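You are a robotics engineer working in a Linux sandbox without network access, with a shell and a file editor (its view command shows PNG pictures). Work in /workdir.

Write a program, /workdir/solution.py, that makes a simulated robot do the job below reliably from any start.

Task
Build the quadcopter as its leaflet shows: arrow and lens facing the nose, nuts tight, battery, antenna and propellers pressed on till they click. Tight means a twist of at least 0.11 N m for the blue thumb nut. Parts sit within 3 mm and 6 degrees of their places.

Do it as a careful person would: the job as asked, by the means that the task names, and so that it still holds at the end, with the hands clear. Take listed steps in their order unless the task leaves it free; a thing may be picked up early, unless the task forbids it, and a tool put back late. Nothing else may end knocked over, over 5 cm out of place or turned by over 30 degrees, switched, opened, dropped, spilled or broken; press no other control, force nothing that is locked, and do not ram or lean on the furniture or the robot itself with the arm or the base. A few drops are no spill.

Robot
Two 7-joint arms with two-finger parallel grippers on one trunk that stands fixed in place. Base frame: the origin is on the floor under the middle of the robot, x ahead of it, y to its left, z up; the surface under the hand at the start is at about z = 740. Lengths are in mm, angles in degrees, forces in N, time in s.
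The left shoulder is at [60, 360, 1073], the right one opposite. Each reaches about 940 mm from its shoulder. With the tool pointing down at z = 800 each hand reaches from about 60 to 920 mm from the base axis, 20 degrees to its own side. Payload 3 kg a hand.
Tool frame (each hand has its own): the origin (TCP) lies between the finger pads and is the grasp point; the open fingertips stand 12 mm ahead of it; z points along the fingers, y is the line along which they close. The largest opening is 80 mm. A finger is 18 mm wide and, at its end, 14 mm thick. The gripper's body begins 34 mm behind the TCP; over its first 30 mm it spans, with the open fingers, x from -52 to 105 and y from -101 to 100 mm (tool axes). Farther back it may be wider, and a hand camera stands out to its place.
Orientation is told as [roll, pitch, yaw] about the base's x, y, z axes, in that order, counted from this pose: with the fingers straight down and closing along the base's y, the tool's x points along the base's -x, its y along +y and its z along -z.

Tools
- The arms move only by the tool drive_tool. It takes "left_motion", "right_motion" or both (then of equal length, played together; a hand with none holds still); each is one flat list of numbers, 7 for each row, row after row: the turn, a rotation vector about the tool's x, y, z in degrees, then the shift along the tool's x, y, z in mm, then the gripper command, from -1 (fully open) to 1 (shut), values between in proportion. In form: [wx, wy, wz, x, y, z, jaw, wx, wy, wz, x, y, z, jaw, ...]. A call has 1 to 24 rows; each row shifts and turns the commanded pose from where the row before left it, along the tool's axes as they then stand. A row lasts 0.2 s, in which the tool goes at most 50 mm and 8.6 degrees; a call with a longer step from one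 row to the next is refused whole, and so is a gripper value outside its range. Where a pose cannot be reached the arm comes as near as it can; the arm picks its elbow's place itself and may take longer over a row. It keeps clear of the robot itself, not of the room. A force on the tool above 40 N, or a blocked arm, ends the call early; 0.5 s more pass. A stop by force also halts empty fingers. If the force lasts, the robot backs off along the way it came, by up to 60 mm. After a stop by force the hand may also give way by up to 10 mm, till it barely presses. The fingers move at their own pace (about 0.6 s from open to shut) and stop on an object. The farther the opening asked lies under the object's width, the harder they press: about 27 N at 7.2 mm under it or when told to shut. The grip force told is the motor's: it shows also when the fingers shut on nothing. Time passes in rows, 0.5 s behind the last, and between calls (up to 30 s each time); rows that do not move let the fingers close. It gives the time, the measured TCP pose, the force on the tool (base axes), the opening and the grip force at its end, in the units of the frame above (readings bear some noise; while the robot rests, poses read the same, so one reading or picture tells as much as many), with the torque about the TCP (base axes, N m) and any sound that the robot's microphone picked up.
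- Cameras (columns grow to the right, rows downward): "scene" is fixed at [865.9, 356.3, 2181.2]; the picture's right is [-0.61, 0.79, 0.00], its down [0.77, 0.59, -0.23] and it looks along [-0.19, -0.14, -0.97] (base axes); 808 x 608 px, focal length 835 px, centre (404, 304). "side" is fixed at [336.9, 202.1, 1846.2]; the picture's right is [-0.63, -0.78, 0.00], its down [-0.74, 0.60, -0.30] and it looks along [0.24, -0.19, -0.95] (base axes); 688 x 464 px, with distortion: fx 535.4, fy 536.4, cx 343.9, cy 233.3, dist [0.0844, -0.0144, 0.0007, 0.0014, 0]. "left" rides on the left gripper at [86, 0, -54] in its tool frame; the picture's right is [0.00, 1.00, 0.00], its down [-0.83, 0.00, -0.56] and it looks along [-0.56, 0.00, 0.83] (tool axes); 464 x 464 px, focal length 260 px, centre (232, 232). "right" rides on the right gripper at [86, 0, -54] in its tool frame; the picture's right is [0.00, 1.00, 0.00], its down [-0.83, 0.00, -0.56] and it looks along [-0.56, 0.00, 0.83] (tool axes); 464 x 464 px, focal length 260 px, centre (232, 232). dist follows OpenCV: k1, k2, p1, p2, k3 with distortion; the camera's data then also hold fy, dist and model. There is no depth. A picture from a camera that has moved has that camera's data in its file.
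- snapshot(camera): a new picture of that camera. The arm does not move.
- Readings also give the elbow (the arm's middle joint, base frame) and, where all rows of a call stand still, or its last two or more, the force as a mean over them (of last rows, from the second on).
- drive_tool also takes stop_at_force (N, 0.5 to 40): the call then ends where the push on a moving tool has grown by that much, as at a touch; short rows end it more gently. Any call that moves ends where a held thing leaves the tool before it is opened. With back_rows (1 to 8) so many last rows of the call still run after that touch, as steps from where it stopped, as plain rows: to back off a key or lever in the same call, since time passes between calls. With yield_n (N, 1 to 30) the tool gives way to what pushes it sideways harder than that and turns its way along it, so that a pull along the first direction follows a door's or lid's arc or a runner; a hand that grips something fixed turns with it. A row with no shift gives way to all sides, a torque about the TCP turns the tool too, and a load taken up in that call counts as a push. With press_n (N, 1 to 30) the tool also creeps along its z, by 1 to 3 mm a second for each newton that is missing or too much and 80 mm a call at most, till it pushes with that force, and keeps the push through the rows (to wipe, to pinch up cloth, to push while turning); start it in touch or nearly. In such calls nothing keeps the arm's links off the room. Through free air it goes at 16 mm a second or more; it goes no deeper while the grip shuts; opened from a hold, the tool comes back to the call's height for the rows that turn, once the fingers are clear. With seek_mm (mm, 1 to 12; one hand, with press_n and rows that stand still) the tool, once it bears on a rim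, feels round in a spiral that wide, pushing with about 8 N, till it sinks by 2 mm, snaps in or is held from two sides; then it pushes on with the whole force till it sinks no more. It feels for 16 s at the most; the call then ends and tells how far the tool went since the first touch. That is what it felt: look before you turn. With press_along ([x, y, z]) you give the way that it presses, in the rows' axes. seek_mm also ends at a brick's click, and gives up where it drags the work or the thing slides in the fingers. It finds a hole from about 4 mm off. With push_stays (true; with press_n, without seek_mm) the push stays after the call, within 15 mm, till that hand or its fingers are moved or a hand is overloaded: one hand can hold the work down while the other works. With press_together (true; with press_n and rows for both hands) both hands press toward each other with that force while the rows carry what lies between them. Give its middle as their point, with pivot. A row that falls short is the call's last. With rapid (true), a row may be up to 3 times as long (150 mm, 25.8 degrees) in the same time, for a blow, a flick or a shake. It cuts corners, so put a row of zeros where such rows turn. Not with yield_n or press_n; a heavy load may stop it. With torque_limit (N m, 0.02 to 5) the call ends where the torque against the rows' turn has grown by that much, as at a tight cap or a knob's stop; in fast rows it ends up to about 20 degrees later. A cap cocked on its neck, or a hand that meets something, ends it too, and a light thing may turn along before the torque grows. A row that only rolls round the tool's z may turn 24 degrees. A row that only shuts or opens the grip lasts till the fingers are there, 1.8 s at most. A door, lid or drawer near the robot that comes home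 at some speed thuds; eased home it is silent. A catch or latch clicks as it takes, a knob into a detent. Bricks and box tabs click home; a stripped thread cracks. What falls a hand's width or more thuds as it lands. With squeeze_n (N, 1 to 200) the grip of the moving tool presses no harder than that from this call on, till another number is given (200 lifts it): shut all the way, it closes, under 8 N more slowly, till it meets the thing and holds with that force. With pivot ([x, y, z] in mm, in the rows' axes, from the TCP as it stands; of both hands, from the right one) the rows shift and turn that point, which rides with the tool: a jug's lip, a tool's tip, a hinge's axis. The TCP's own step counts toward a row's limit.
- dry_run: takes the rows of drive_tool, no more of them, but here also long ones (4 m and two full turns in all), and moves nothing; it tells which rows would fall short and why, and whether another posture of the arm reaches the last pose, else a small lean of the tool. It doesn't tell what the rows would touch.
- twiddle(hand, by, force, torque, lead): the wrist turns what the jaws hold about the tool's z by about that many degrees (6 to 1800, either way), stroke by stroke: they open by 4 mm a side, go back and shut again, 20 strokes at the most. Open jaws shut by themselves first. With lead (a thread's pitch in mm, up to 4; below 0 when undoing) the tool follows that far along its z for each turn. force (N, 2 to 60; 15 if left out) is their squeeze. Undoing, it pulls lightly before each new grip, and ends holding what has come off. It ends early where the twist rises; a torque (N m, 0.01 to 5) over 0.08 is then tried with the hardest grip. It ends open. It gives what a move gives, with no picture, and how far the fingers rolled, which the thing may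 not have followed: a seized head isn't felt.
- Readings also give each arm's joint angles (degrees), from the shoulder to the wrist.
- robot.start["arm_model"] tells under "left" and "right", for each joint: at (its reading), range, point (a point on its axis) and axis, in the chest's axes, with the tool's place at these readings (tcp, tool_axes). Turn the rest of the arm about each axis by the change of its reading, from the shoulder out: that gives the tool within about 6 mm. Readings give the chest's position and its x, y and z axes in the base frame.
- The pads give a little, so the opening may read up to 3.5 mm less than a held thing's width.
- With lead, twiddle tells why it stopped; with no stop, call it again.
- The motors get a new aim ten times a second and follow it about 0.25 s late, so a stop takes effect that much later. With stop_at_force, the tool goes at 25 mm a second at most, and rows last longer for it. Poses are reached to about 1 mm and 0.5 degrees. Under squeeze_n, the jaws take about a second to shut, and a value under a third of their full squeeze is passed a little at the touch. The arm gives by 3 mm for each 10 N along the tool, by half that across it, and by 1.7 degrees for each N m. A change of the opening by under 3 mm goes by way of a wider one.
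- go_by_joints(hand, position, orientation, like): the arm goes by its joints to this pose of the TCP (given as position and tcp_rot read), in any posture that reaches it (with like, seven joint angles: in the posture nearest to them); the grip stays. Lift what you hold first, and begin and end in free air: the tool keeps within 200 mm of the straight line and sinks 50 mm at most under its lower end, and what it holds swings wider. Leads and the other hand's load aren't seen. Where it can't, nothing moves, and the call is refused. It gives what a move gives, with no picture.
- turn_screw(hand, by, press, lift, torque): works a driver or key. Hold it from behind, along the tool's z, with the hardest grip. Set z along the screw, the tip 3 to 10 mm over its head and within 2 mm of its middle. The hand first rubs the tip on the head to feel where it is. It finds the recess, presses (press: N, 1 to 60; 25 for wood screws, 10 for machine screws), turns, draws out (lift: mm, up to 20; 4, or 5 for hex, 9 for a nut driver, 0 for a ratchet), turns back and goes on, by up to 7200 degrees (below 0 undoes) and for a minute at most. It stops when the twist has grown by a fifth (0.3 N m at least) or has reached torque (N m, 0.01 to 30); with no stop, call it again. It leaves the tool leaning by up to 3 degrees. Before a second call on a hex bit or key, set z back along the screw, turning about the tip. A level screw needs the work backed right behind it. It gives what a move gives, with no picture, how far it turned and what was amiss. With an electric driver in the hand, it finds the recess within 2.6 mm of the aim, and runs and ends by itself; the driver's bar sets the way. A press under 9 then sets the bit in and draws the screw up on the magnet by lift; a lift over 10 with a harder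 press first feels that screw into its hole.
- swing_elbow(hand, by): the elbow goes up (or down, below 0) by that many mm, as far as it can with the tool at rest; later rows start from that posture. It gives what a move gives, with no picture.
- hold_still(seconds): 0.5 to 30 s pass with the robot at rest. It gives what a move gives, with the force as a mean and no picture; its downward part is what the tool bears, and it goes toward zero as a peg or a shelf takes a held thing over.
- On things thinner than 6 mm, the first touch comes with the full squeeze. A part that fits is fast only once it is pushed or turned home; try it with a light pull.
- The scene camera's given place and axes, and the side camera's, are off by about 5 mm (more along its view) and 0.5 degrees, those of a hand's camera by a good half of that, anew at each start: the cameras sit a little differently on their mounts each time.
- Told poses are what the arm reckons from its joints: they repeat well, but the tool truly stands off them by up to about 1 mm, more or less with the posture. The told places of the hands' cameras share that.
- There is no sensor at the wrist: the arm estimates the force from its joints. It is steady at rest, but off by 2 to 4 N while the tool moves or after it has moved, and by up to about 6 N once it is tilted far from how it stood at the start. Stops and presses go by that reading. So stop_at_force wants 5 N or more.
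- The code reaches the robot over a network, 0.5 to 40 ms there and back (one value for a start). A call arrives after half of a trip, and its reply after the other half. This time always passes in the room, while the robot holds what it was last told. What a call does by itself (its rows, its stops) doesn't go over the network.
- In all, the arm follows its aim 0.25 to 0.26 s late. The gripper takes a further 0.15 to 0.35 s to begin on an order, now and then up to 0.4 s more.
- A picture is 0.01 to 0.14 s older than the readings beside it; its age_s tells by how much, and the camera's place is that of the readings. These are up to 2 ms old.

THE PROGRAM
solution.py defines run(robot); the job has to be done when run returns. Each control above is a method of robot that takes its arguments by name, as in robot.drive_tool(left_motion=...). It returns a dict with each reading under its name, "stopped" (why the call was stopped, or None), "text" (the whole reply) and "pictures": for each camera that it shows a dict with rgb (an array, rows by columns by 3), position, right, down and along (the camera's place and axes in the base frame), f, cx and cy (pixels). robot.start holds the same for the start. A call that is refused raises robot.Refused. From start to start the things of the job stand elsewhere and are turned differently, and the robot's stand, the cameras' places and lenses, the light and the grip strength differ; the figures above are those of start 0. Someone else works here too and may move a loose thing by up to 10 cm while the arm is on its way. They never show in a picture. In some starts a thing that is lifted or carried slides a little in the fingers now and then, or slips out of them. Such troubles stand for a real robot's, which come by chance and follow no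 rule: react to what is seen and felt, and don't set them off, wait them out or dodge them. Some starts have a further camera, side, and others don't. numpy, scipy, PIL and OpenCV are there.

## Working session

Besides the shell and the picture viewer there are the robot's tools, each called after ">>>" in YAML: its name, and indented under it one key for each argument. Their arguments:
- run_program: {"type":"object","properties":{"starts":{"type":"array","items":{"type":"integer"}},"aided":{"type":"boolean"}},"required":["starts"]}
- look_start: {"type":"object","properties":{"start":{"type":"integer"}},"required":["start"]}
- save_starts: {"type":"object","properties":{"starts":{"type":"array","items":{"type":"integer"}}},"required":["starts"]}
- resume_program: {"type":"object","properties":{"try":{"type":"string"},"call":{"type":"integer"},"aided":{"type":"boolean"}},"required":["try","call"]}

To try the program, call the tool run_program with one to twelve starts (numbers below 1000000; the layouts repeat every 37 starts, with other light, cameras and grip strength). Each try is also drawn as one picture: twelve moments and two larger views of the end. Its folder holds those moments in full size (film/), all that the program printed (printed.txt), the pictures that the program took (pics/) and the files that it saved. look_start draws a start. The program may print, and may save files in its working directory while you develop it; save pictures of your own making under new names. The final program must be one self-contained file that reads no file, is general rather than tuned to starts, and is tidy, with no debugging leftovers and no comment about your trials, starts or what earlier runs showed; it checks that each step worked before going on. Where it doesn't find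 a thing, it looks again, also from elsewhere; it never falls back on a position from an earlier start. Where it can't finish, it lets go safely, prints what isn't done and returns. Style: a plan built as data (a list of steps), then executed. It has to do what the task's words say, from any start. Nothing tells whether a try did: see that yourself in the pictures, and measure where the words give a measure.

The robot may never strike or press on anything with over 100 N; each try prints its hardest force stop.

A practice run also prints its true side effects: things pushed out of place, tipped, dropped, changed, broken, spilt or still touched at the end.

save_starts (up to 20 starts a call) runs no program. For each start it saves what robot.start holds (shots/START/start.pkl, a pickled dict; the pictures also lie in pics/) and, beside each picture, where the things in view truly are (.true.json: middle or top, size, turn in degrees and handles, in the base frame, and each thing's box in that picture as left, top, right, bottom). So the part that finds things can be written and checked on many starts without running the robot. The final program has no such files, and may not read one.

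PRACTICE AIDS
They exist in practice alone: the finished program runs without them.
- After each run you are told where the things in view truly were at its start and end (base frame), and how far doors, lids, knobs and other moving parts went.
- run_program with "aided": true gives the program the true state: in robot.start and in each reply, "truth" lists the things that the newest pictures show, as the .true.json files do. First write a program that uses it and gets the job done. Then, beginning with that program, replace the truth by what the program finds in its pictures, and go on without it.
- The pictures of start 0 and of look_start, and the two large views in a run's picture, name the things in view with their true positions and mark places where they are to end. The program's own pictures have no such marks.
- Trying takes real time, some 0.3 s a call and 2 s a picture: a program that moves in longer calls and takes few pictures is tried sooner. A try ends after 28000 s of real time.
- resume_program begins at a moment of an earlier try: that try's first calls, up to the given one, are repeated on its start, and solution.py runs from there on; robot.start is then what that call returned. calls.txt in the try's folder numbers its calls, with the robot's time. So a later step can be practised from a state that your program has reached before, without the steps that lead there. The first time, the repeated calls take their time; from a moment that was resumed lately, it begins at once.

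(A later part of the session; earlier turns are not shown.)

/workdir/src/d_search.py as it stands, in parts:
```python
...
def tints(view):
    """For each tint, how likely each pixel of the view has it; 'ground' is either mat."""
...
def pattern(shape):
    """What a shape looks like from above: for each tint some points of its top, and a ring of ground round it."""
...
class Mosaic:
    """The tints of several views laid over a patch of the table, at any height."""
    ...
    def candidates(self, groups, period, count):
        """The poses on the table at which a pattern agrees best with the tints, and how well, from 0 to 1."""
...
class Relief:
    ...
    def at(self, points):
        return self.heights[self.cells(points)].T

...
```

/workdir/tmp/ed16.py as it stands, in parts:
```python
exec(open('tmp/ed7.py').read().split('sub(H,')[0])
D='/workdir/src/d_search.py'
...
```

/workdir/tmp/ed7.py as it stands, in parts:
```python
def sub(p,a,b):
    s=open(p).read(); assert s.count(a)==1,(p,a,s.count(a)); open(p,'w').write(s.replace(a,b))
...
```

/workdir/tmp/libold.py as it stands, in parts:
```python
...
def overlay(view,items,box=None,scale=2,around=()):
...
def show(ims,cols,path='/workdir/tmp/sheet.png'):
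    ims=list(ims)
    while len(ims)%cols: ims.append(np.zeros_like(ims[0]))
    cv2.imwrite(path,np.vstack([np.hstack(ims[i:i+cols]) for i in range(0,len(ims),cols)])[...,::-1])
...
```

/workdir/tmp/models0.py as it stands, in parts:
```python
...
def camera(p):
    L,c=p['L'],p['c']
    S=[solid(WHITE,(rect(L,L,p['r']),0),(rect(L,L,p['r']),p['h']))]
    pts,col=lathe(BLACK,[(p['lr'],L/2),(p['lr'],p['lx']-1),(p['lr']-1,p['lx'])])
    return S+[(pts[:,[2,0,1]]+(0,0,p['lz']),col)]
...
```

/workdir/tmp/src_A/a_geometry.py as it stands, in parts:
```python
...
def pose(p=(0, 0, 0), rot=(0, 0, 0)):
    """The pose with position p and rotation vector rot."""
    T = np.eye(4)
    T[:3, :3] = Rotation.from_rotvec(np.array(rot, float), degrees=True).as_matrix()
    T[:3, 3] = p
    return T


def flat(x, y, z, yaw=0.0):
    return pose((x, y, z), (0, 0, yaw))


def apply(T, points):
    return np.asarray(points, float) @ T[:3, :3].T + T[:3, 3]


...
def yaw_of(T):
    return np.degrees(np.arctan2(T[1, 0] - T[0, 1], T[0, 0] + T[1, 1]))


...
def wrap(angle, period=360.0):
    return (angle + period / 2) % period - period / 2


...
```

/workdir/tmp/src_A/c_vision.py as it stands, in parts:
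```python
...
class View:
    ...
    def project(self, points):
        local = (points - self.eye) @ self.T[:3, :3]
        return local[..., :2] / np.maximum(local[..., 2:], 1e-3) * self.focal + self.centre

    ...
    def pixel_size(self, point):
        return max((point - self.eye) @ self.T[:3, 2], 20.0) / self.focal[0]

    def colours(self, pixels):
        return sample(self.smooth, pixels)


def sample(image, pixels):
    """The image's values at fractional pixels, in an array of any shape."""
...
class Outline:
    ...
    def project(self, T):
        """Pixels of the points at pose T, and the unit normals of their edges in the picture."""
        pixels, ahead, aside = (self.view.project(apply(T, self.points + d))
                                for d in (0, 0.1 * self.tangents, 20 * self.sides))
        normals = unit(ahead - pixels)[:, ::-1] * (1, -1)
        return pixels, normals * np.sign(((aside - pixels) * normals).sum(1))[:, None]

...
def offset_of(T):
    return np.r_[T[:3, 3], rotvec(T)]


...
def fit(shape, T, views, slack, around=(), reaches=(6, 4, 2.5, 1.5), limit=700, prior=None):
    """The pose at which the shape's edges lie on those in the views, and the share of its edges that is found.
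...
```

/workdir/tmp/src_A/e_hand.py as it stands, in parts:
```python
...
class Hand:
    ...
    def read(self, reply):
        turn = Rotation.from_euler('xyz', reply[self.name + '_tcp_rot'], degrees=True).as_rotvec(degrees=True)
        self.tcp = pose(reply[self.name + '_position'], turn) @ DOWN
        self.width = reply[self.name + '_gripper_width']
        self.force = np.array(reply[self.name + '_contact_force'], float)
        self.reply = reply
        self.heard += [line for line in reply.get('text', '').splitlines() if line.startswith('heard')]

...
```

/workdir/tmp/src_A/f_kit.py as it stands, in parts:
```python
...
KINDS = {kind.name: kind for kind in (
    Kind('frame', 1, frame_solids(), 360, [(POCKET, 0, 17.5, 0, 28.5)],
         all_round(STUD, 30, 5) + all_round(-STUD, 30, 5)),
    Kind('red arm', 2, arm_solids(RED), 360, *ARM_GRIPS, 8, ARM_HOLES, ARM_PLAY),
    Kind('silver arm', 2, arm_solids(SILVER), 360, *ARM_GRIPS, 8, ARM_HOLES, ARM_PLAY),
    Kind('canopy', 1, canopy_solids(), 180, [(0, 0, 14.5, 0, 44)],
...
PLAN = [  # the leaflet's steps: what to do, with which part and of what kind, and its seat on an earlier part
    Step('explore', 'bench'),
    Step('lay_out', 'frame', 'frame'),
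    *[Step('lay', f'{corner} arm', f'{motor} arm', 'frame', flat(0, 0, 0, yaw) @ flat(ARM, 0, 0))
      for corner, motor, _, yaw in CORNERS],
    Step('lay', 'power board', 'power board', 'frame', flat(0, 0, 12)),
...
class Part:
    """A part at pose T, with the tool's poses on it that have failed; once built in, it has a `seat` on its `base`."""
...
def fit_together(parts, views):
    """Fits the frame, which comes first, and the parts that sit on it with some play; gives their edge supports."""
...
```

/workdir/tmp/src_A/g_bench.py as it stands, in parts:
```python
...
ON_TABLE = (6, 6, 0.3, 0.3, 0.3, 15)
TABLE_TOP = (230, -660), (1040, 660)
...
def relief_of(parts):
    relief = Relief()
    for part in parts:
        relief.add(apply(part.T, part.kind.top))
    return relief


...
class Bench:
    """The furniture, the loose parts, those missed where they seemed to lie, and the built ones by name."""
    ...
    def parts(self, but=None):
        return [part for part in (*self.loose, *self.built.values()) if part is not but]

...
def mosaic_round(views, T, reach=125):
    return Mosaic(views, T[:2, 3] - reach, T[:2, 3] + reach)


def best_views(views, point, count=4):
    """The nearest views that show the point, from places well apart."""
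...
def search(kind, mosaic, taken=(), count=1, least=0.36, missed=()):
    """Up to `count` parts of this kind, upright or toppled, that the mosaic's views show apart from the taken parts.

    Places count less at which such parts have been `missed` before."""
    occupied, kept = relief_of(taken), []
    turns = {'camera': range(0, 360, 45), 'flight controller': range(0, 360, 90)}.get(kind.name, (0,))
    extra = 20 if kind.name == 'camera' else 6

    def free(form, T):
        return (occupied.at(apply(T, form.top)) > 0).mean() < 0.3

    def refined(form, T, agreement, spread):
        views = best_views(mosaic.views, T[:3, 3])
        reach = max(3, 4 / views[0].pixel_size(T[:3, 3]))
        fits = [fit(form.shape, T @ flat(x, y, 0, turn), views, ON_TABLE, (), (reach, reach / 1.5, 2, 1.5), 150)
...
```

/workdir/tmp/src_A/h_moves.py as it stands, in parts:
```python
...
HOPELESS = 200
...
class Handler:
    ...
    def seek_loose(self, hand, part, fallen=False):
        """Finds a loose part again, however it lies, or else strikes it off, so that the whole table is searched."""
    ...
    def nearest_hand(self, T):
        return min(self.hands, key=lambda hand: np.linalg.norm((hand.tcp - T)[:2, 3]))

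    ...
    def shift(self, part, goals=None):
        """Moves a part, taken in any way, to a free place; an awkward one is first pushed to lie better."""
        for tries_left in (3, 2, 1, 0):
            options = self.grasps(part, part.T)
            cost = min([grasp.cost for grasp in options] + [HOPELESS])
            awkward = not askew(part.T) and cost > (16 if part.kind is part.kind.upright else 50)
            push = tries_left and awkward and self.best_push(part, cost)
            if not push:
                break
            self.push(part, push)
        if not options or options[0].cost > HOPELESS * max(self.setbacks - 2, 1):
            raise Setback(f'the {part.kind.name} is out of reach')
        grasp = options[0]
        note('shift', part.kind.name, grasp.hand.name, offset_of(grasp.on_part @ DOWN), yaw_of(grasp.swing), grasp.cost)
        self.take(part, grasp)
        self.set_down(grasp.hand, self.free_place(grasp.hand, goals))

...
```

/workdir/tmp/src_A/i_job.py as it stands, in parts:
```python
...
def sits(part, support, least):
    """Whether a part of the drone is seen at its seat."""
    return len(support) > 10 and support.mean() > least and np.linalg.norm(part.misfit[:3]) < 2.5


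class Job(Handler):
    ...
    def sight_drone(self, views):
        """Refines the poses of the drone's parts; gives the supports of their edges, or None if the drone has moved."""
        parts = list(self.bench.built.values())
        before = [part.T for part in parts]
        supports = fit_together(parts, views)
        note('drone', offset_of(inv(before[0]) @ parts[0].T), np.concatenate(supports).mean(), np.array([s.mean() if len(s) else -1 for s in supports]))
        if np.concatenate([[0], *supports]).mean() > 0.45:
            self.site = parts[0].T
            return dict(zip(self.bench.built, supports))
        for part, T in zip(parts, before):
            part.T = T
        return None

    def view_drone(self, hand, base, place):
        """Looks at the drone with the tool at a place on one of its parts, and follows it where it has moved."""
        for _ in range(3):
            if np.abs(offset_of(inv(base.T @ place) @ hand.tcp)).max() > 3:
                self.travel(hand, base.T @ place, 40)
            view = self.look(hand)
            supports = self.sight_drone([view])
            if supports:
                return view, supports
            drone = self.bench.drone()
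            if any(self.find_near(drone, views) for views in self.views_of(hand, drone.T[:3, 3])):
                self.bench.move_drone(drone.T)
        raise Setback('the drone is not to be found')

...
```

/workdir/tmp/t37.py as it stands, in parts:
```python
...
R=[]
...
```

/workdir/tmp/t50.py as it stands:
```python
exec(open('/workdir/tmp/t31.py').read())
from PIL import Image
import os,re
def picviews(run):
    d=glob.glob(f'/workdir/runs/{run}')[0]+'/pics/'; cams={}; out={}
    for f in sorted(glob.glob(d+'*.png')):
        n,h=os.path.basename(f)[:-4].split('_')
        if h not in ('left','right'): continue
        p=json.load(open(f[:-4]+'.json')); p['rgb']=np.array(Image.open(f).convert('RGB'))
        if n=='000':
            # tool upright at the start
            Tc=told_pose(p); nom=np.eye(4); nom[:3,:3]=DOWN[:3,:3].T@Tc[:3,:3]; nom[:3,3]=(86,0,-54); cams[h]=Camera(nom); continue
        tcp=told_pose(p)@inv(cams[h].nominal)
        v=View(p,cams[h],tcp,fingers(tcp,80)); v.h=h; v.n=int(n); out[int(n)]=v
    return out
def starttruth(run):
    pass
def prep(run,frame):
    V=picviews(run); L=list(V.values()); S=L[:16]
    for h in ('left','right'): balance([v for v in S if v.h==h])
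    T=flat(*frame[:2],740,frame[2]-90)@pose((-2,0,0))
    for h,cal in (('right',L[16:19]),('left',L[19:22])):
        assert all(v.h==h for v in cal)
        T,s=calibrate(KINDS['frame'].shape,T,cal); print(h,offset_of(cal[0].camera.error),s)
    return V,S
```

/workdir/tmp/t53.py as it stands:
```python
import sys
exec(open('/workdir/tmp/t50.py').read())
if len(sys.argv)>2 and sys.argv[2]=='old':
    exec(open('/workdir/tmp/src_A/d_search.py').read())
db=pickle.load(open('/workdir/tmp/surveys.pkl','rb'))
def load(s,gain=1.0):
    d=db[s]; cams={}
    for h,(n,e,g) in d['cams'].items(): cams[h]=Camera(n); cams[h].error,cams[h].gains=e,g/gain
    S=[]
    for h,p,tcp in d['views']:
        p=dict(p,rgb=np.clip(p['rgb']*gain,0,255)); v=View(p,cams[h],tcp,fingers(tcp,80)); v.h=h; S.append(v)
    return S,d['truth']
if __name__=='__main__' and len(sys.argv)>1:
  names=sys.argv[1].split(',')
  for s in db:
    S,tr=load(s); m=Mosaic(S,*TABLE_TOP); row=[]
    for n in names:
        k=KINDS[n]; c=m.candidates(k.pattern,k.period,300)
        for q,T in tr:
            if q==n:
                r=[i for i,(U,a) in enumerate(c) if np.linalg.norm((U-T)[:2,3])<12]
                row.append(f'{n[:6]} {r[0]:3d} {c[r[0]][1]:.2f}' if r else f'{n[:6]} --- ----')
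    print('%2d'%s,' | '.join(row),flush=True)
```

```bash
cd /workdir && cat > tmp/t54.py <<'EOF'
import sys; A=sys.argv[1:]; sys.argv=sys.argv[:1]
exec(open('/workdir/tmp/t53.py').read())
k=KINDS['camera']; N=int(A[1]); gain=float(A[0])
for s in map(int,A[2].split(',')):
    S,tr=load(s,gain); m=Mosaic(S,*TABLE_TOP); Tt=dict(tr)['camera']; t=time.time(); R=[]
    occ=relief_of([Part(KINDS[q],T) for q,T in tr if q!='camera'])
    for i,(T,a) in enumerate(m.candidates(k.pattern,360,N)):
        vs=best_views(S,T[:3,3])
        if not vs or (occ.at(apply(T,k.top))>0).mean()>0.3: continue
        reach=max(3,4/vs[0].pixel_size(T[:3,3]))
        U,sup=max([fit(k.shape,T@flat(0,0,0,turn),vs,ON_TABLE,(),(reach,reach/1.5,2,1.5),150) for turn in range(0,360,45)],key=lambda r:r[1])
        R.append((round(sup*a**.5,2),i,U[:2,3].round().tolist(),np.linalg.norm((U-Tt)[:2,3])<8,round(wrap(yaw_of(U)-yaw_of(Tt)))))
    R.sort(reverse=True)
    print(s,'%.0fs'%(time.time()-t),'true',[(r[0],r[1],r[4]) for r in R if r[3]],'false',[r[:3] for r in R if not r[3]][:3],flush=True)
EOF
(python tmp/t54.py 1.0 60 26,31,22,7 > tmp/o1.txt &) ; time python tmp/t54.py 1.2 60 26,31,23,6 > tmp/o2.txt; sleep 3; cat tmp/o1.txt tmp/o2.txt
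```

```text
26 12s true [(0.55, 12, -1)] false [(0.45, 6, [389.0, 643.0]), (0.37, 34, [388.0, 656.0]), (0.29, 24, [801.0, 106.0])]
31 11s true [(0.72, 2, -1)] false [(0.34, 6, [737.0, -638.0]), (0.3, 43, [445.0, 539.0]), (0.29, 37, [446.0, 524.0])]
22 11s true [(0.5, 9, -2)] false [(0.32, 56, [631.0, -653.0]), (0.32, 14, [666.0, -629.0]), (0.27, 50, [863.0, 232.0])]
7 13s true [(0.67, 6, 0)] false [(0.41, 25, [388.0, 539.0]), (0.4, 11, [388.0, 524.0]), (0.34, 13, [818.0, 11.0])]
26 12s true [(0.56, 6, -1)] false [(0.44, 8, [389.0, 642.0]), (0.3, 0, [797.0, -562.0]), (0.29, 25, [801.0, 106.0])]
31 11s true [(0.64, 2, -2)] false [(0.32, 6, [737.0, -638.0]), (0.31, 38, [445.0, 524.0]), (0.28, 46, [861.0, 18.0])]
23 14s true [(0.66, 0, -1)] false [(0.32, 40, [1042.0, 131.0]), (0.27, 34, [578.0, -656.0]), (0.27, 17, [769.0, 213.0])]
6 12s true [(0.65, 1, -1)] false [(0.27, 53, [837.0, 263.0]), (0.27, 37, [754.0, -552.0]), (0.27, 5, [271.0, -392.0])]
real	0m51.699s
user	0m50.479s
sys	0m0.651s
```

View /workdir/tmp/sheet.png

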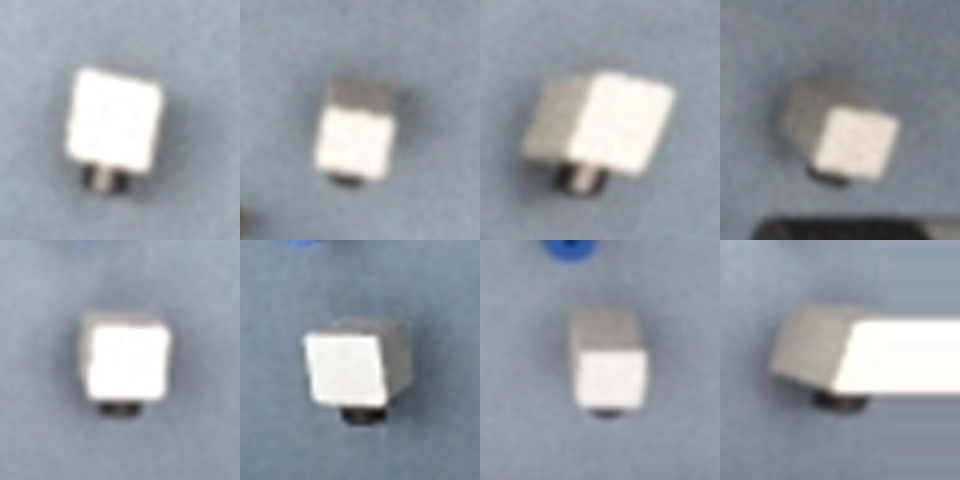

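```bash
cd /workdir && cat > tmp/ed17.py <<'EOF'
exec(open('tmp/ed7.py').read().split('sub(H,')[0])
sub(G,"extra = 20 if kind.name == 'camera' else 6","extra = 80 if kind.name == 'camera' else 8")
sub(H,"""        if not options or options[0].cost > HOPELESS * max(self.setbacks - 2, 1):
""","""        if not options or options[0].cost > HOPELESS * max(self.setbacks - 2, 1):
            if not part.sighted:
                self.seek_loose(self.nearest_hand(part.T), part)
""")
EOF
python tmp/ed17.py; cat > tmp/t55.py <<'EOF'
import sys; A=sys.argv[1:]; sys.argv=sys.argv[:1]
exec(open('/workdir/tmp/t53.py').read())
gain=float(A[0])
for s in map(int,A[1].split(',')):
    S,tr=load(s,gain); m=Mosaic(S,*TABLE_TOP); t=time.time(); loose=[]; sc={}
    def note(*a):
        if a[0]=='search': sc[a[1]]=[x[0] for x in a[3]]
    for kind in KINDS.values(): loose+=search(kind,m,loose,kind.count)
    def ok(n,T,p): return p.kind.name==n and np.linalg.norm((p.T-T)[:2,3])<7 and abs(wrap(yaw_of(p.T)-yaw_of(T),p.kind.period))<12
    print(s,gain,'%.0fs'%(time.time()-t),'missing',[n for n,T in tr if not any(ok(n,T,p) for p in loose)],'extra',[(p.kind.name,p.T[:2,3].round().tolist()) for p in loose if not any(ok(n,T,p) for n,T in tr)],
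          {n[:3]+n[-2:]:[float(x) for x in v] for n,v in sc.items()},flush=True)
EOF
(python tmp/t55.py 1.0 26,31,22,13,58,11 > tmp/o1.txt; python tmp/t55.py 1.15 26,31,23 > tmp/o2.txt ) > /dev/null 2>&1 &
cat > tmp/t56.py <<'EOF'
exec(open('/workdir/tmp/t50.py').read())
V,S=prep('044_start26',(568,15,90)); L=list(V.values()); print([(v.n,v.h) for v in L[-20:]])
F=flat(367,-19,740,18)@pose((-2,0,0)); built={'frame':Part(KINDS['frame'],F)}
for st in PLAN:
    if st.base:
        p=Part(KINDS[st.kind],built[st.base].T@st.seat); p.base,p.seat=built[st.base],st.seat; built[st.name]=p
ims=[]
for pair in (L[-14:-12],L[-4:-2],L[-2:]):
    for v in pair: fit_together(list(built.values()),[v])
    sup=fit_together(list(built.values()),pair)
    print([(n,len(s),round(float(s.mean()),2) if len(s) else None) for n,s in zip(built,sup)])
    p=built['rear right arm']; print(p.misfit)
    for v in pair:
        ims.append(overlay(v,[p.thing],(v.project(p.T[None,:3,3]+(0,0,14))[0],200),3,[q.thing for q in built.values() if q is not p]))
show(ims,3)
EOF
python tmp/t56.py
```

```text
right [ 2.14  1.7   3.14 -0.33  0.09  0.02] 0.7461718004760867
left [ 0.01 -0.04 -0.51 -0.29  0.15  0.09] 0.8223567628131712
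[(931, 'right'), (933, 'right'), (937, 'left'), (938, 'right'), (940, 'left'), (941, 'right'), (943, 'left'), (944, 'right'), (946, 'left'), (947, 'right'), (949, 'left'), (950, 'right'), (953, 'left'), (954, 'right'), (956, 'left'), (957, 'right'), (959, 'left'), (960, 'right'), (963, 'right'), (965, 'right')]
[('frame', 340, 0.55), ('front right arm', 415, 0.51), ('front left arm', 223, 0.6), ('rear left arm', 226, 0.71), ('rear right arm', 436, 0.35), ('power board', 226, 0.4), ('flight controller', 0, None), ('camera', 50, 0.94), ('canopy', 232, 0.78), ('front nut', 42, 0.75), ('rear nut', 38, 0.91), ('battery', 166, 0.84), ('antenna', 75, 0.81), ('front right propeller', 483, 0.66), ('front left propeller', 281, 0.89), ('rear left propeller', 306, 0.93), ('rear right propeller', 407, 0.71)]
[ 0.6  -1.05 -0.29 -0.05  0.4  -1.36]
[('frame', 0, None), ('front right arm', 91, 0.56), ('front left arm', 0, None), ('rear left arm', 0, None), ('rear right arm', 0, None), ('power board', 0, None), ('flight controller', 0, None), ('camera', 0, None), ('canopy', 0, None), ('front nut', 0, None), ('rear nut', 0, None), ('battery', 0, None), ('antenna', 0, None), ('front right propeller', 138, 0.64), ('front left propeller', 0, None), ('rear left propeller', 0, None), ('rear right propeller', 0, None)]
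[ 0.  0.  0.  0. -0.  0.]
[('frame', 366, 0.54), ('front right arm', 675, 0.67), ('front left arm', 682, 0.69), ('rear left arm', 497, 0.6), ('rear right arm', 480, 0.56), ('power board', 248, 0.49), ('flight controller', 0, None), ('camera', 148, 0.87), ('canopy', 358, 0.73), ('front nut', 138, 0.89), ('rear nut', 202, 0.67), ('battery', 705, 0.63), ('antenna', 275, 0.69), ('front right propeller', 791, 0.79), ('front left propeller', 786, 0.71), ('rear left propeller', 381, 0.92), ('rear right propeller', 405, 0.87)]
[ 0.11  0.34  0.19 -0.05 -0.16  0.54]
```

View /workdir/tmp/sheet.png

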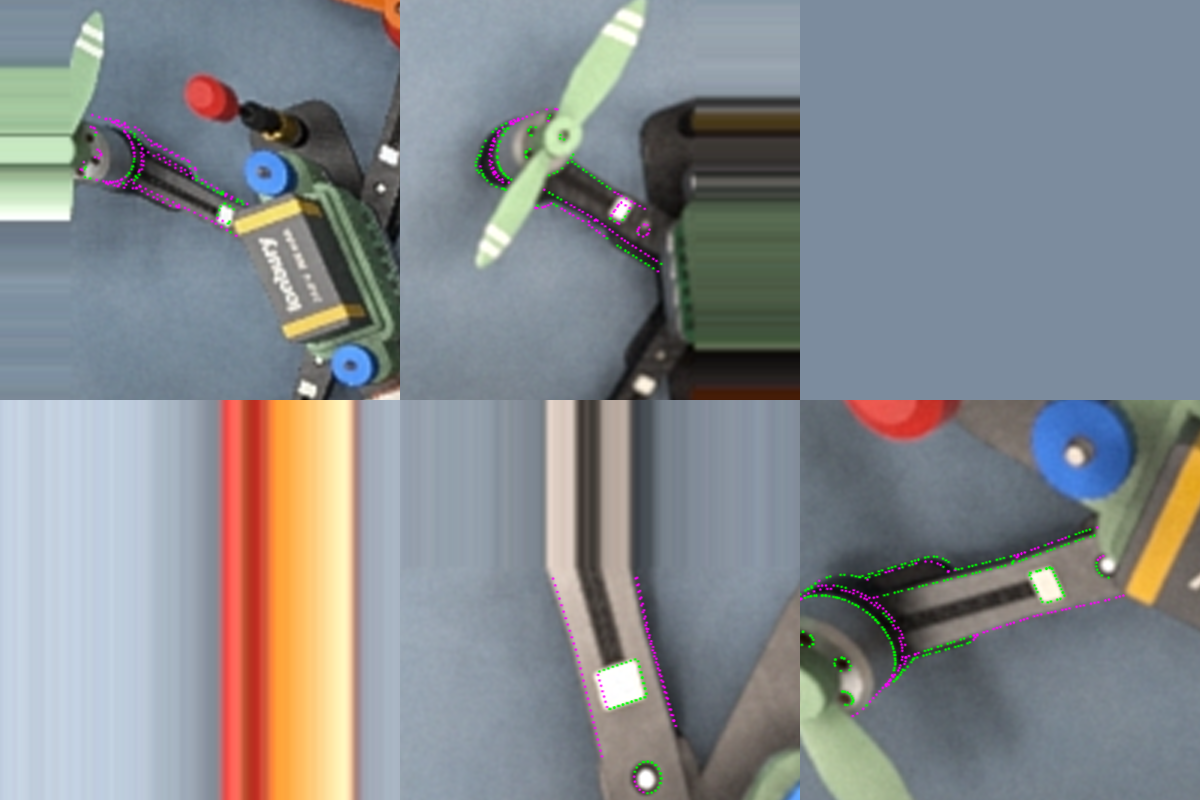

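```bash
cd /workdir && cat > tmp/t56.py <<'EOF'
exec(open('/workdir/tmp/t50.py').read())
V,S=prep('044_start26',(568,15,90)); L=list(V.values()); print([(v.n,v.h[0]) for v in L[-75:]])
F=flat(367,-19,740,18)@pose((-2,0,0)); built={'frame':Part(KINDS['frame'],F)}
for st in PLAN:
    if st.base:
        p=Part(KINDS[st.kind],built[st.base].T@st.seat); p.base,p.seat=built[st.base],st.seat; built[st.name]=p
ims=[]
low=[v for v in L[-75:] if abs(v.tcp[2,3]-890)<8]; print([v.n for v in low])
for pair in zip(low[::2],low[1::2]):
    for v in pair: fit_together(list(built.values()),[v])
    sup=dict(zip(built,fit_together(list(built.values()),pair)))
    p=built['rear right arm']; s=sup['rear right arm']; print([v.n for v in pair],len(s),s.mean(),p.misfit,{n:round(float(s.mean()),2) for n,s in sup.items() if len(s) and s.mean()<0.5})
    for v in pair:
        ims.append(overlay(v,[p.thing],None,1,[q.thing for q in built.values() if q is not p]))
show(ims[:2]+ims[-2:],2)
EOF
python tmp/t56.py; cat tmp/o1.txt
```

```text
right [ 2.14  1.7   3.14 -0.33  0.09  0.02] 0.7461718004760867
left [ 0.01 -0.04 -0.51 -0.29  0.15  0.09] 0.8223567628131712
[(816, 'r'), (818, 'r'), (820, 'r'), (824, 'r'), (827, 'r'), (834, 'r'), (836, 'r'), (838, 'r'), (842, 'r'), (845, 'r'), (847, 'r'), (850, 'r'), (854, 'r'), (856, 'r'), (858, 'r'), (860, 'r'), (862, 'r'), (866, 'l'), (867, 'r'), (869, 'l'), (870, 'r'), (872, 'l'), (873, 'r'), (875, 'l'), (876, 'r'), (878, 'l'), (879, 'r'), (881, 'l'), (882, 'r'), (884, 'l'), (885, 'r'), (887, 'l'), (888, 'r'), (892, 'r'), (894, 'r'), (896, 'r'), (898, 'r'), (902, 'l'), (903, 'r'), (905, 'l'), (906, 'r'), (908, 'l'), (909, 'r'), (911, 'l'), (912, 'r'), (914, 'l'), (915, 'r'), (917, 'l'), (918, 'r'), (920, 'l'), (921, 'r'), (923, 'l'), (924, 'r'), (927, 'r'),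 (929, 'r'), (931, 'r'), (933, 'r'), (937, 'l'), (938, 'r'), (940, 'l'), (941, 'r'), (943, 'l'), (944, 'r'), (946, 'l'), (947, 'r'), (949, 'l'), (950, 'r'), (953, 'l'), (954, 'r'), (956, 'l'), (957, 'r'), (959, 'l'), (960, 'r'), (963, 'r'), (965, 'r')]
[856, 858, 860, 862, 892, 894, 896, 898, 927, 929, 931, 933, 963, 965]
[856, 858] 482 0.60686669095382 [ 0.13  0.43  0.01  0.02 -0.    0.66] {'power board': 0.48}
[860, 862] 480 0.5850603430360113 [ 0.03  0.43  0.06 -0.01 -0.05  0.64] {'power board': 0.47}
[892, 894] 486 0.5770252376013171 [ 0.2   0.47  0.08  0.05 -0.07  0.68] {}
[896, 898] 483 0.581349580260331 [ 0.14  0.44  0.12 -0.   -0.1   0.63] {'power board': 0.46}
[927, 929] 478 0.597727641709171 [ 0.23  0.47 -0.01  0.06  0.01  0.71] {'power board': 0.49}
[931, 933] 479 0.20650624745486576 [ 0.11 -2.78  0.15  0.03 -0.13 -3.44] {'rear right arm': 0.21, 'power board': 0.48, 'rear right propeller': 0.37}
[963, 965] 480 0.5579282794359118 [ 0.11  0.34  0.19 -0.05 -0.16  0.54] {'power board': 0.49}
26 1.0 28s missing [] extra [('antenna', [468.0, -115.0])] {'frame': [0.44, 0.44], 'redrm': [0.72, 0.66, 0.2], 'silrm': [0.72, 0.61, 0.31], 'canpy': [0.8, 0.03], 'powrd': [0.7, 0.07], 'batry': [0.54, 0.15], 'oraer': [0.64, 0.54], 'greer': [0.45, 0.45, 0.44], 'flier': [0.77, 0.23], 'antna': [0.51, 0.0], 'nutut': [0.76, 0.7, 0.27], 'camra': [0.55, 0.45]}
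```

View /workdir/tmp/sheet.png

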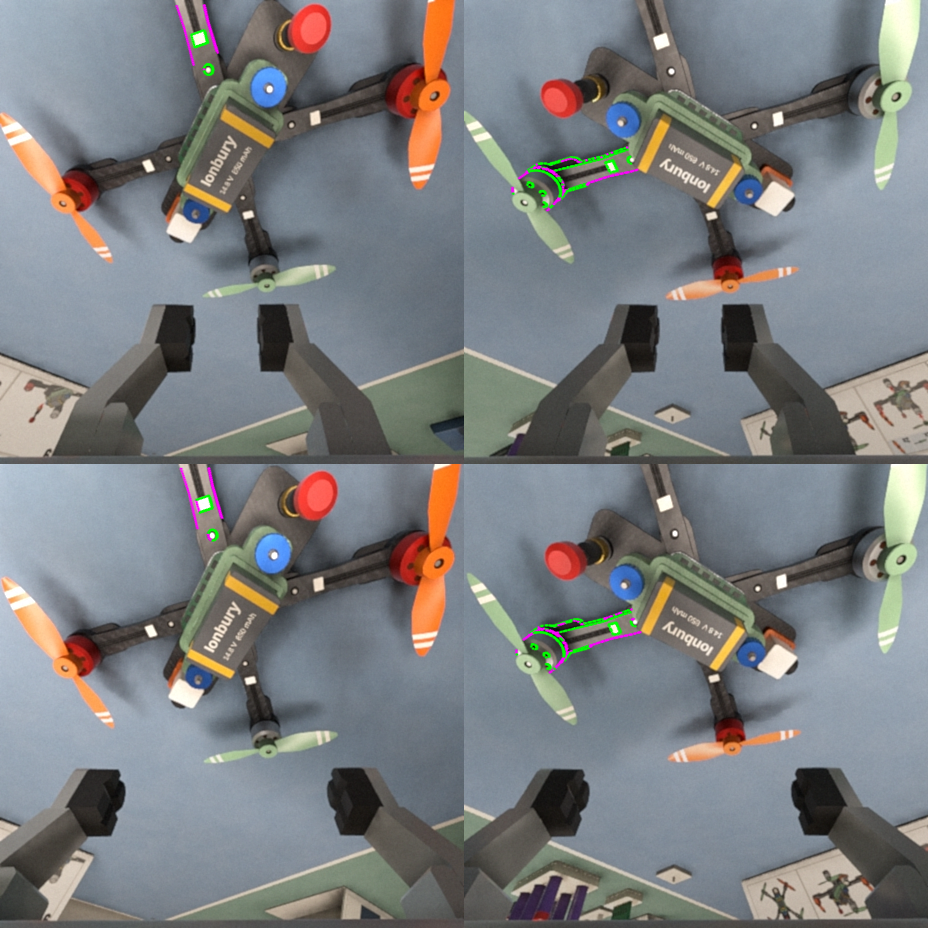

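```bash
cd /workdir && cat > tmp/ed18.py <<'EOF'
exec(open('tmp/ed7.py').read().split('sub(H,')[0])
s=open(J).read()
a=s.index("        parts = list(self.bench.built.values())\n        before = [part.T for part in parts]")
b=s.index("    def view_drone(")
s=s[:a]+'''        parts, fits = list(self.bench.built.values()), []
        before = [part.T for part in parts]
        for _ in range(2):
            supports = fit_together(parts, views)
            fits.append((np.concatenate([[0], *supports]).mean(), supports, [part.T for part in parts]))
            if all(len(support) < 30 or sits(part, support, 0.35) for part, support in zip(parts[1:], supports[1:])):
                break
            for part in parts[1:]:  # glare can draw a part to a wrong edge, so the next fit starts from the seats
                part.T = part.base.T @ part.seat
        overall, supports, poses = max(fits, key=lambda result: result[0])
        note('drone', offset_of(inv(before[0]) @ poses[0]), [round(f[0], 2) for f in fits], np.array([s.mean() if len(s) else -1 for s in supports]))
        for part, T in zip(parts, poses if overall > 0.45 else before):
            part.T = T
        self.site = parts[0].T
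        return dict(zip(self.bench.built, supports)) if overall > 0.45 else None

'''+s[b:]
open(J,'w').write(s)
EOF
python tmp/ed18.py; cat > tmp/t57.py <<'EOF'
exec(open('/workdir/tmp/t50.py').read())
V,S=prep('044_start26',(568,15,90)); L=list(V.values())
F=flat(367,-19,740,18)@pose((-2,0,0)); built={'frame':Part(KINDS['frame'],F)}
for st in PLAN:
    if st.base:
        p=Part(KINDS[st.kind],built[st.base].T@st.seat); p.base,p.seat=built[st.base],st.seat; built[st.name]=p
job=Job.__new__(Job); job.bench=Bench(); job.bench.built=built
low=[v for v in L[-75:] if abs(v.tcp[2,3]-890)<8]
def note(*a):
    if a[0]=='drone': print('   ',a[2])
for pair in zip(low[::2],low[1::2]):
    p=built['rear right arm']; p.T=p.base.T@p.seat@pose((0.1,-2.8,0),(0,0,-3.4))
    for v in pair: job.sight_drone([v])
    sup=job.sight_drone(pair)
    s=sup['rear right arm']; print([v.n for v in pair],len(s),s.mean(),p.misfit,[n for n,q in built.items() if q.base and len(sup[n])>30 and not sits(q,sup[n],0.2)])
EOF
python tmp/t57.py; cat tmp/o1.txt tmp/o2.txt | cut -c1-520
```

```text
right [ 2.14  1.7   3.14 -0.33  0.09  0.02] 0.7461718004760867
left [ 0.01 -0.04 -0.51 -0.29  0.15  0.09] 0.8223567628131712
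    [np.float64(0.73), np.float64(0.73)]
    [np.float64(0.66), np.float64(0.76)]
    [np.float64(0.73)]
[856, 858] 481 0.6047738619568284 [ 0.13  0.43  0.01  0.03 -0.01  0.67] []
    [np.float64(0.72), np.float64(0.72)]
    [np.float64(0.67), np.float64(0.77)]
    [np.float64(0.72)]
[860, 862] 480 0.5849970920991655 [ 0.03  0.43  0.06 -0.   -0.05  0.64] []
    [np.float64(0.73), np.float64(0.73)]
    [np.float64(0.67), np.float64(0.76)]
    [np.float64(0.73)]
[892, 894] 487 0.5760328828894931 [ 0.2   0.47  0.1   0.04 -0.08  0.69] []
    [np.float64(0.72), np.float64(0.72)]
    [np.float64(0.66), np.float64(0.77)]
    [np.float64(0.73)]
[896, 898] 482 0.5829347743745995 [ 0.14  0.44  0.12  0.01 -0.1   0.64] []
    [np.float64(0.72), np.float64(0.72)]
    [np.float64(0.67), np.float64(0.77)]
    [np.float64(0.73)]
[927, 929] 477 0.5963478440427322 [ 0.23  0.47 -0.01  0.06  0.01  0.71] []
    [np.float64(0.72), np.float64(0.72)]
    [np.float64(0.77)]
    [np.float64(0.71)]
[931, 933] 479 0.576334470567985 [ 0.11  0.43  0.07 -0.02 -0.06  0.64] []
    [np.float64(0.73), np.float64(0.73)]
    [np.float64(0.76)]
    [np.float64(0.7)]
[963, 965] 480 0.5572875899873464 [ 0.11  0.35  0.19 -0.04 -0.16  0.54] []
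26 1.0 28s missing [] extra [('antenna', [468.0, -115.0])] {'frame': [0.44, 0.44], 'redrm': [0.72, 0.66, 0.2], 'silrm': [0.72, 0.61, 0.31], 'canpy': [0.8, 0.03], 'powrd': [0.7, 0.07], 'batry': [0.54, 0.15], 'oraer': [0.64, 0.54], 'greer': [0.45, 0.45, 0.44], 'flier': [0.77, 0.23], 'antna': [0.51, 0.0], 'nutut': [0.76, 0.7, 0.27], 'camra': [0.55, 0.45]}
31 1.0 26s missing ['battery'] extra [('antenna', [668.0, -230.0])] {'frame': [0.42, 0.42], 'redrm': [0.51, 0.5, 0.5], 'silrm': [0.58, 0.51, 0.21], 'canpy': [0.7, 0.04], 'powrd': [0.62, 0.13], 'batry': [0.16, 0.14], 'oraer': [0.7, 0.54, 0.18], 'greer': [0.57, 0.55, 0.05], 'flier': [0.85, 0.16], 'antna': [0.64, 0.28], 'nutut': [0.79, 0.76, 0.16], 'camra': [0.72, 0.37]}
26 12s true [(0.56, 6, -1)] false [(0.44, 8, [389.0, 642.0]), (0.3, 0, [797.0, -562.0]), (0.29, 25, [801.0, 106.0])]
31 11s true [(0.64, 2, -2)] false [(0.32, 6, [737.0, -638.0]), (0.31, 38, [445.0, 524.0]), (0.28, 46, [861.0, 18.0])]
23 14s true [(0.66, 0, -1)] false [(0.32, 40, [1042.0, 131.0]), (0.27, 34, [578.0, -656.0]), (0.27, 17, [769.0, 213.0])]
6 12s true [(0.65, 1, -1)] false [(0.27, 53, [837.0, 263.0]), (0.27, 37, [754.0, -552.0]), (0.27, 5, [271.0, -392.0])]
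```

```bash
cd /workdir && grep -n "def battery_solids" -A8 src/b_parts.py; grep -n "^CELL\|CELL\b.*=\|MAT =" src/a_geometry.py src/b_parts.py; cat > tmp/t58.py <<'EOF'
import sys; A=sys.argv[1:]; sys.argv=sys.argv[:1]
exec(open('/workdir/tmp/t53.py').read())
ims=[]
for item in A:
    s,n=item.split(':'); S,tr=load(int(s)); k=KINDS[n]; Tt=dict(tr)[n]
    print(item,[(offset_of(T)[[0,1,5]].round().tolist(),round(a,2)) for T,a in mosaic_round(S,Tt,15).candidates(k.pattern,k.period,3)],offset_of(Tt)[[0,1,5]],{q:len(g) for q,g in k.pattern.items()})
    c=Mosaic(S,*TABLE_TOP).candidates(k.pattern,k.period,14); print([(T[:2,3].round().tolist(),round(a,2)) for T,a in c])
    bv=best_views(S,Tt[:3,3]); T,sup=k.fit(Tt,bv,ON_TABLE,(),(3,2,1.5),150); print('fit',offset_of(T),sup)
    for v in bv:
        ims.append(overlay(v,[],(v.project(Tt[None,:3,3]+(0,0,14))[0],140),4))
        for q,g in k.pattern.items():
            px=v.project(apply(T,g)); print('  ',q,(np.median(v.colours(px),0)*v.camera.gains).round(),{m:round(float(sample(t,px).mean()),2) for m,t in tints(v).items() if sample(t,px).mean()>0.05})
show(ims,4)
EOF
python tmp/t58.py 31:battery 31:frame 26:frame
```

```text
75:def battery_solids():
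76-    return [prism(CELL, rect(58, 30, 2.2), 0, 25), decal(LABEL, rect(36, 17), 25),
77-            *[prism(YELLOW, rect(5.2, 30.2, 0, s * 23), 8.5, 25.1) for s in BOTH]]
78-
79-
80-def antenna_solids():
81-    return [lathe(GOLD, [(6.3, 0), (6.3, 12)]), lathe(BLACK, [(5.9, 12), (5.9, 23.7), (2.5, 26.4)]),
82-            lathe(BLACK, [(2.5, 26.4), (2.5, 43.7)], n=12),
83-            lathe(RED, [(6.2, 43.7), (7.85, 45.3), (7.85, 54.5), (4.9, 57.5)])]
src/b_parts.py:6:HOLE, BLACK, CARBON, CHIP, CELL = (10, 11, 13), (22, 22, 23), (52, 50, 50), (62, 60, 60), (68, 68, 70)
31:battery [([648.0, -430.0, 165.0], 0.45), ([630.0, -432.0, 75.0], 0.3)] [ 645. -430.  163.] {'dark': 32, 'yellow': 20, 'ground': 22}
[([1030.0, -615.0], 0.51), ([1038.0, -645.0], 0.5), ([238.0, 85.0], 0.48), ([238.0, 240.0], 0.47), ([238.0, 222.0], 0.47), ([238.0, 190.0], 0.47), ([235.0, 625.0], 0.47), ([238.0, 448.0], 0.47), ([235.0, 642.0], 0.47), ([238.0, 140.0], 0.47), ([235.0, 595.0], 0.47), ([238.0, 62.0], 0.47), ([235.0, 605.0], 0.47), ([238.0, 30.0], 0.47)]
fit [ 647.21 -431.33  740.32    0.07    0.07  162.61] 0.6894574155969222
   dark [148. 159. 164.] {'dark': 0.26, 'white': 0.68}
   yellow [191. 214. 161.] {}
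   ground [107. 131. 155.] {'ground': 0.98}
   dark [ 97. 104. 107.] {'dark': 0.74, 'white': 0.11}
   yellow [160. 165. 109.] {'yellow': 0.18}
   ground [ 85. 104. 119.] {'dark': 0.12, 'ground': 0.82}
   dark [126. 136. 142.] {'dark': 0.64, 'white': 0.24}
   yellow [190. 207. 133.] {'yellow': 0.31}
   ground [116. 142. 159.] {'white': 0.2, 'ground': 0.63}
   dark [105. 114. 115.] {'dark': 0.77, 'white': 0.1}
   yellow [167. 172. 119.] {'dark': 0.27, 'yellow': 0.28}
   ground [ 99. 122. 139.] {'dark': 0.27, 'white': 0.22, 'ground': 0.45}
31:frame [([493.0, -229.0, 43.0], 0.55)] [ 492.54 -226.36   43.  ] {'dark': 114, 'orange': 15, 'yellow': 5, 'ground': 36}
[([492.0, -230.0], 0.54), ([230.0, -660.0], 0.48), ([230.0, -130.0], 0.44), ([230.0, -112.0], 0.44), ([230.0, 298.0], 0.43), ([232.0, -165.0], 0.43), ([230.0, 330.0], 0.43), ([230.0, 385.0], 0.43), ([230.0, 270.0], 0.43), ([230.0, 355.0], 0.43), ([230.0, 630.0], 0.43), ([230.0, 640.0], 0.43), ([230.0, 595.0], 0.43), ([230.0, 558.0], 0.43)]
fit [ 493.91 -226.97  739.7    -0.11    0.09   42.93] 0.5675165426018378
   dark [100. 101. 105.] {'dark': 0.81, 'white': 0.16}
   orange [155. 107.  76.] {'orange': 0.17, 'yellow': 0.36}
   yellow [169. 181. 172.] {'white': 0.92}
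   ground [ 97. 120. 143.] {'ground': 0.95}
   dark [70. 72. 75.] {'dark': 0.92, 'white': 0.06}
   orange [133.  87.  53.] {'orange': 0.59, 'yellow': 0.08}
   yellow [142. 153. 146.] {'white': 0.93}
   ground [ 84. 102. 121.] {'ground': 0.9}
   dark [75. 79. 81.] {'dark': 0.91}
   orange [143. 101.  75.] {'orange': 0.27, 'yellow': 0.29}
   yellow [ 92.  97. 100.] {'dark': 0.97}
   ground [ 87. 106. 128.] {'dark': 0.16, 'ground': 0.83}
26:frame [([564.0, 15.0, 0.0], 0.56)] [566.  15.   0.] {'dark': 114, 'orange': 15, 'yellow': 5, 'ground': 36}
[([562.0, 15.0], 0.56), ([565.0, 30.0], 0.45), ([1010.0, 658.0], 0.38), ([552.0, -22.0], 0.38), ([1015.0, -582.0], 0.38), ([1015.0, -638.0], 0.37), ([962.0, -660.0], 0.37), ([1018.0, -570.0], 0.37), ([1020.0, -658.0], 0.37), ([1015.0, -600.0], 0.37), ([580.0, -28.0], 0.37), ([1035.0, -595.0], 0.36), ([1038.0, -612.0], 0.36), ([602.0, 0.0], 0.34)]
fit [565.32  15.83 740.    -0.01  -0.14   0.19] 0.5834733045873374
   dark [125. 131. 137.] {'dark': 0.54, 'white': 0.44}
   orange [185. 145. 121.] {'yellow': 0.07}
   yellow [79. 81. 84.] {'dark': 0.98}
   ground [103. 128. 152.] {'ground': 0.95}
   dark [115. 121. 126.] {'dark': 0.82, 'white': 0.15}
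   orange [169. 138. 119.] {'dark': 0.15, 'white': 0.14, 'yellow': 0.09}
   yellow [ 98. 104. 108.] {'dark': 0.98}
   ground [117. 145. 173.] {'dark': 0.05, 'ground': 0.94}
   dark [61. 65. 67.] {'dark': 0.97}
   orange [176. 126.  89.] {'orange': 0.14, 'yellow': 0.29}
   yellow [180. 184. 152.] {}
   ground [ 94. 116. 137.] {'ground': 0.91}
   dark [60. 62. 65.] {'dark': 0.97}
   orange [142. 103.  72.] {'white': 0.2, 'orange': 0.15, 'yellow': 0.31}
   yellow [131. 137. 114.] {'white': 0.14, 'mint': 0.12}
   ground [100. 122. 144.] {'ground': 0.93}
```

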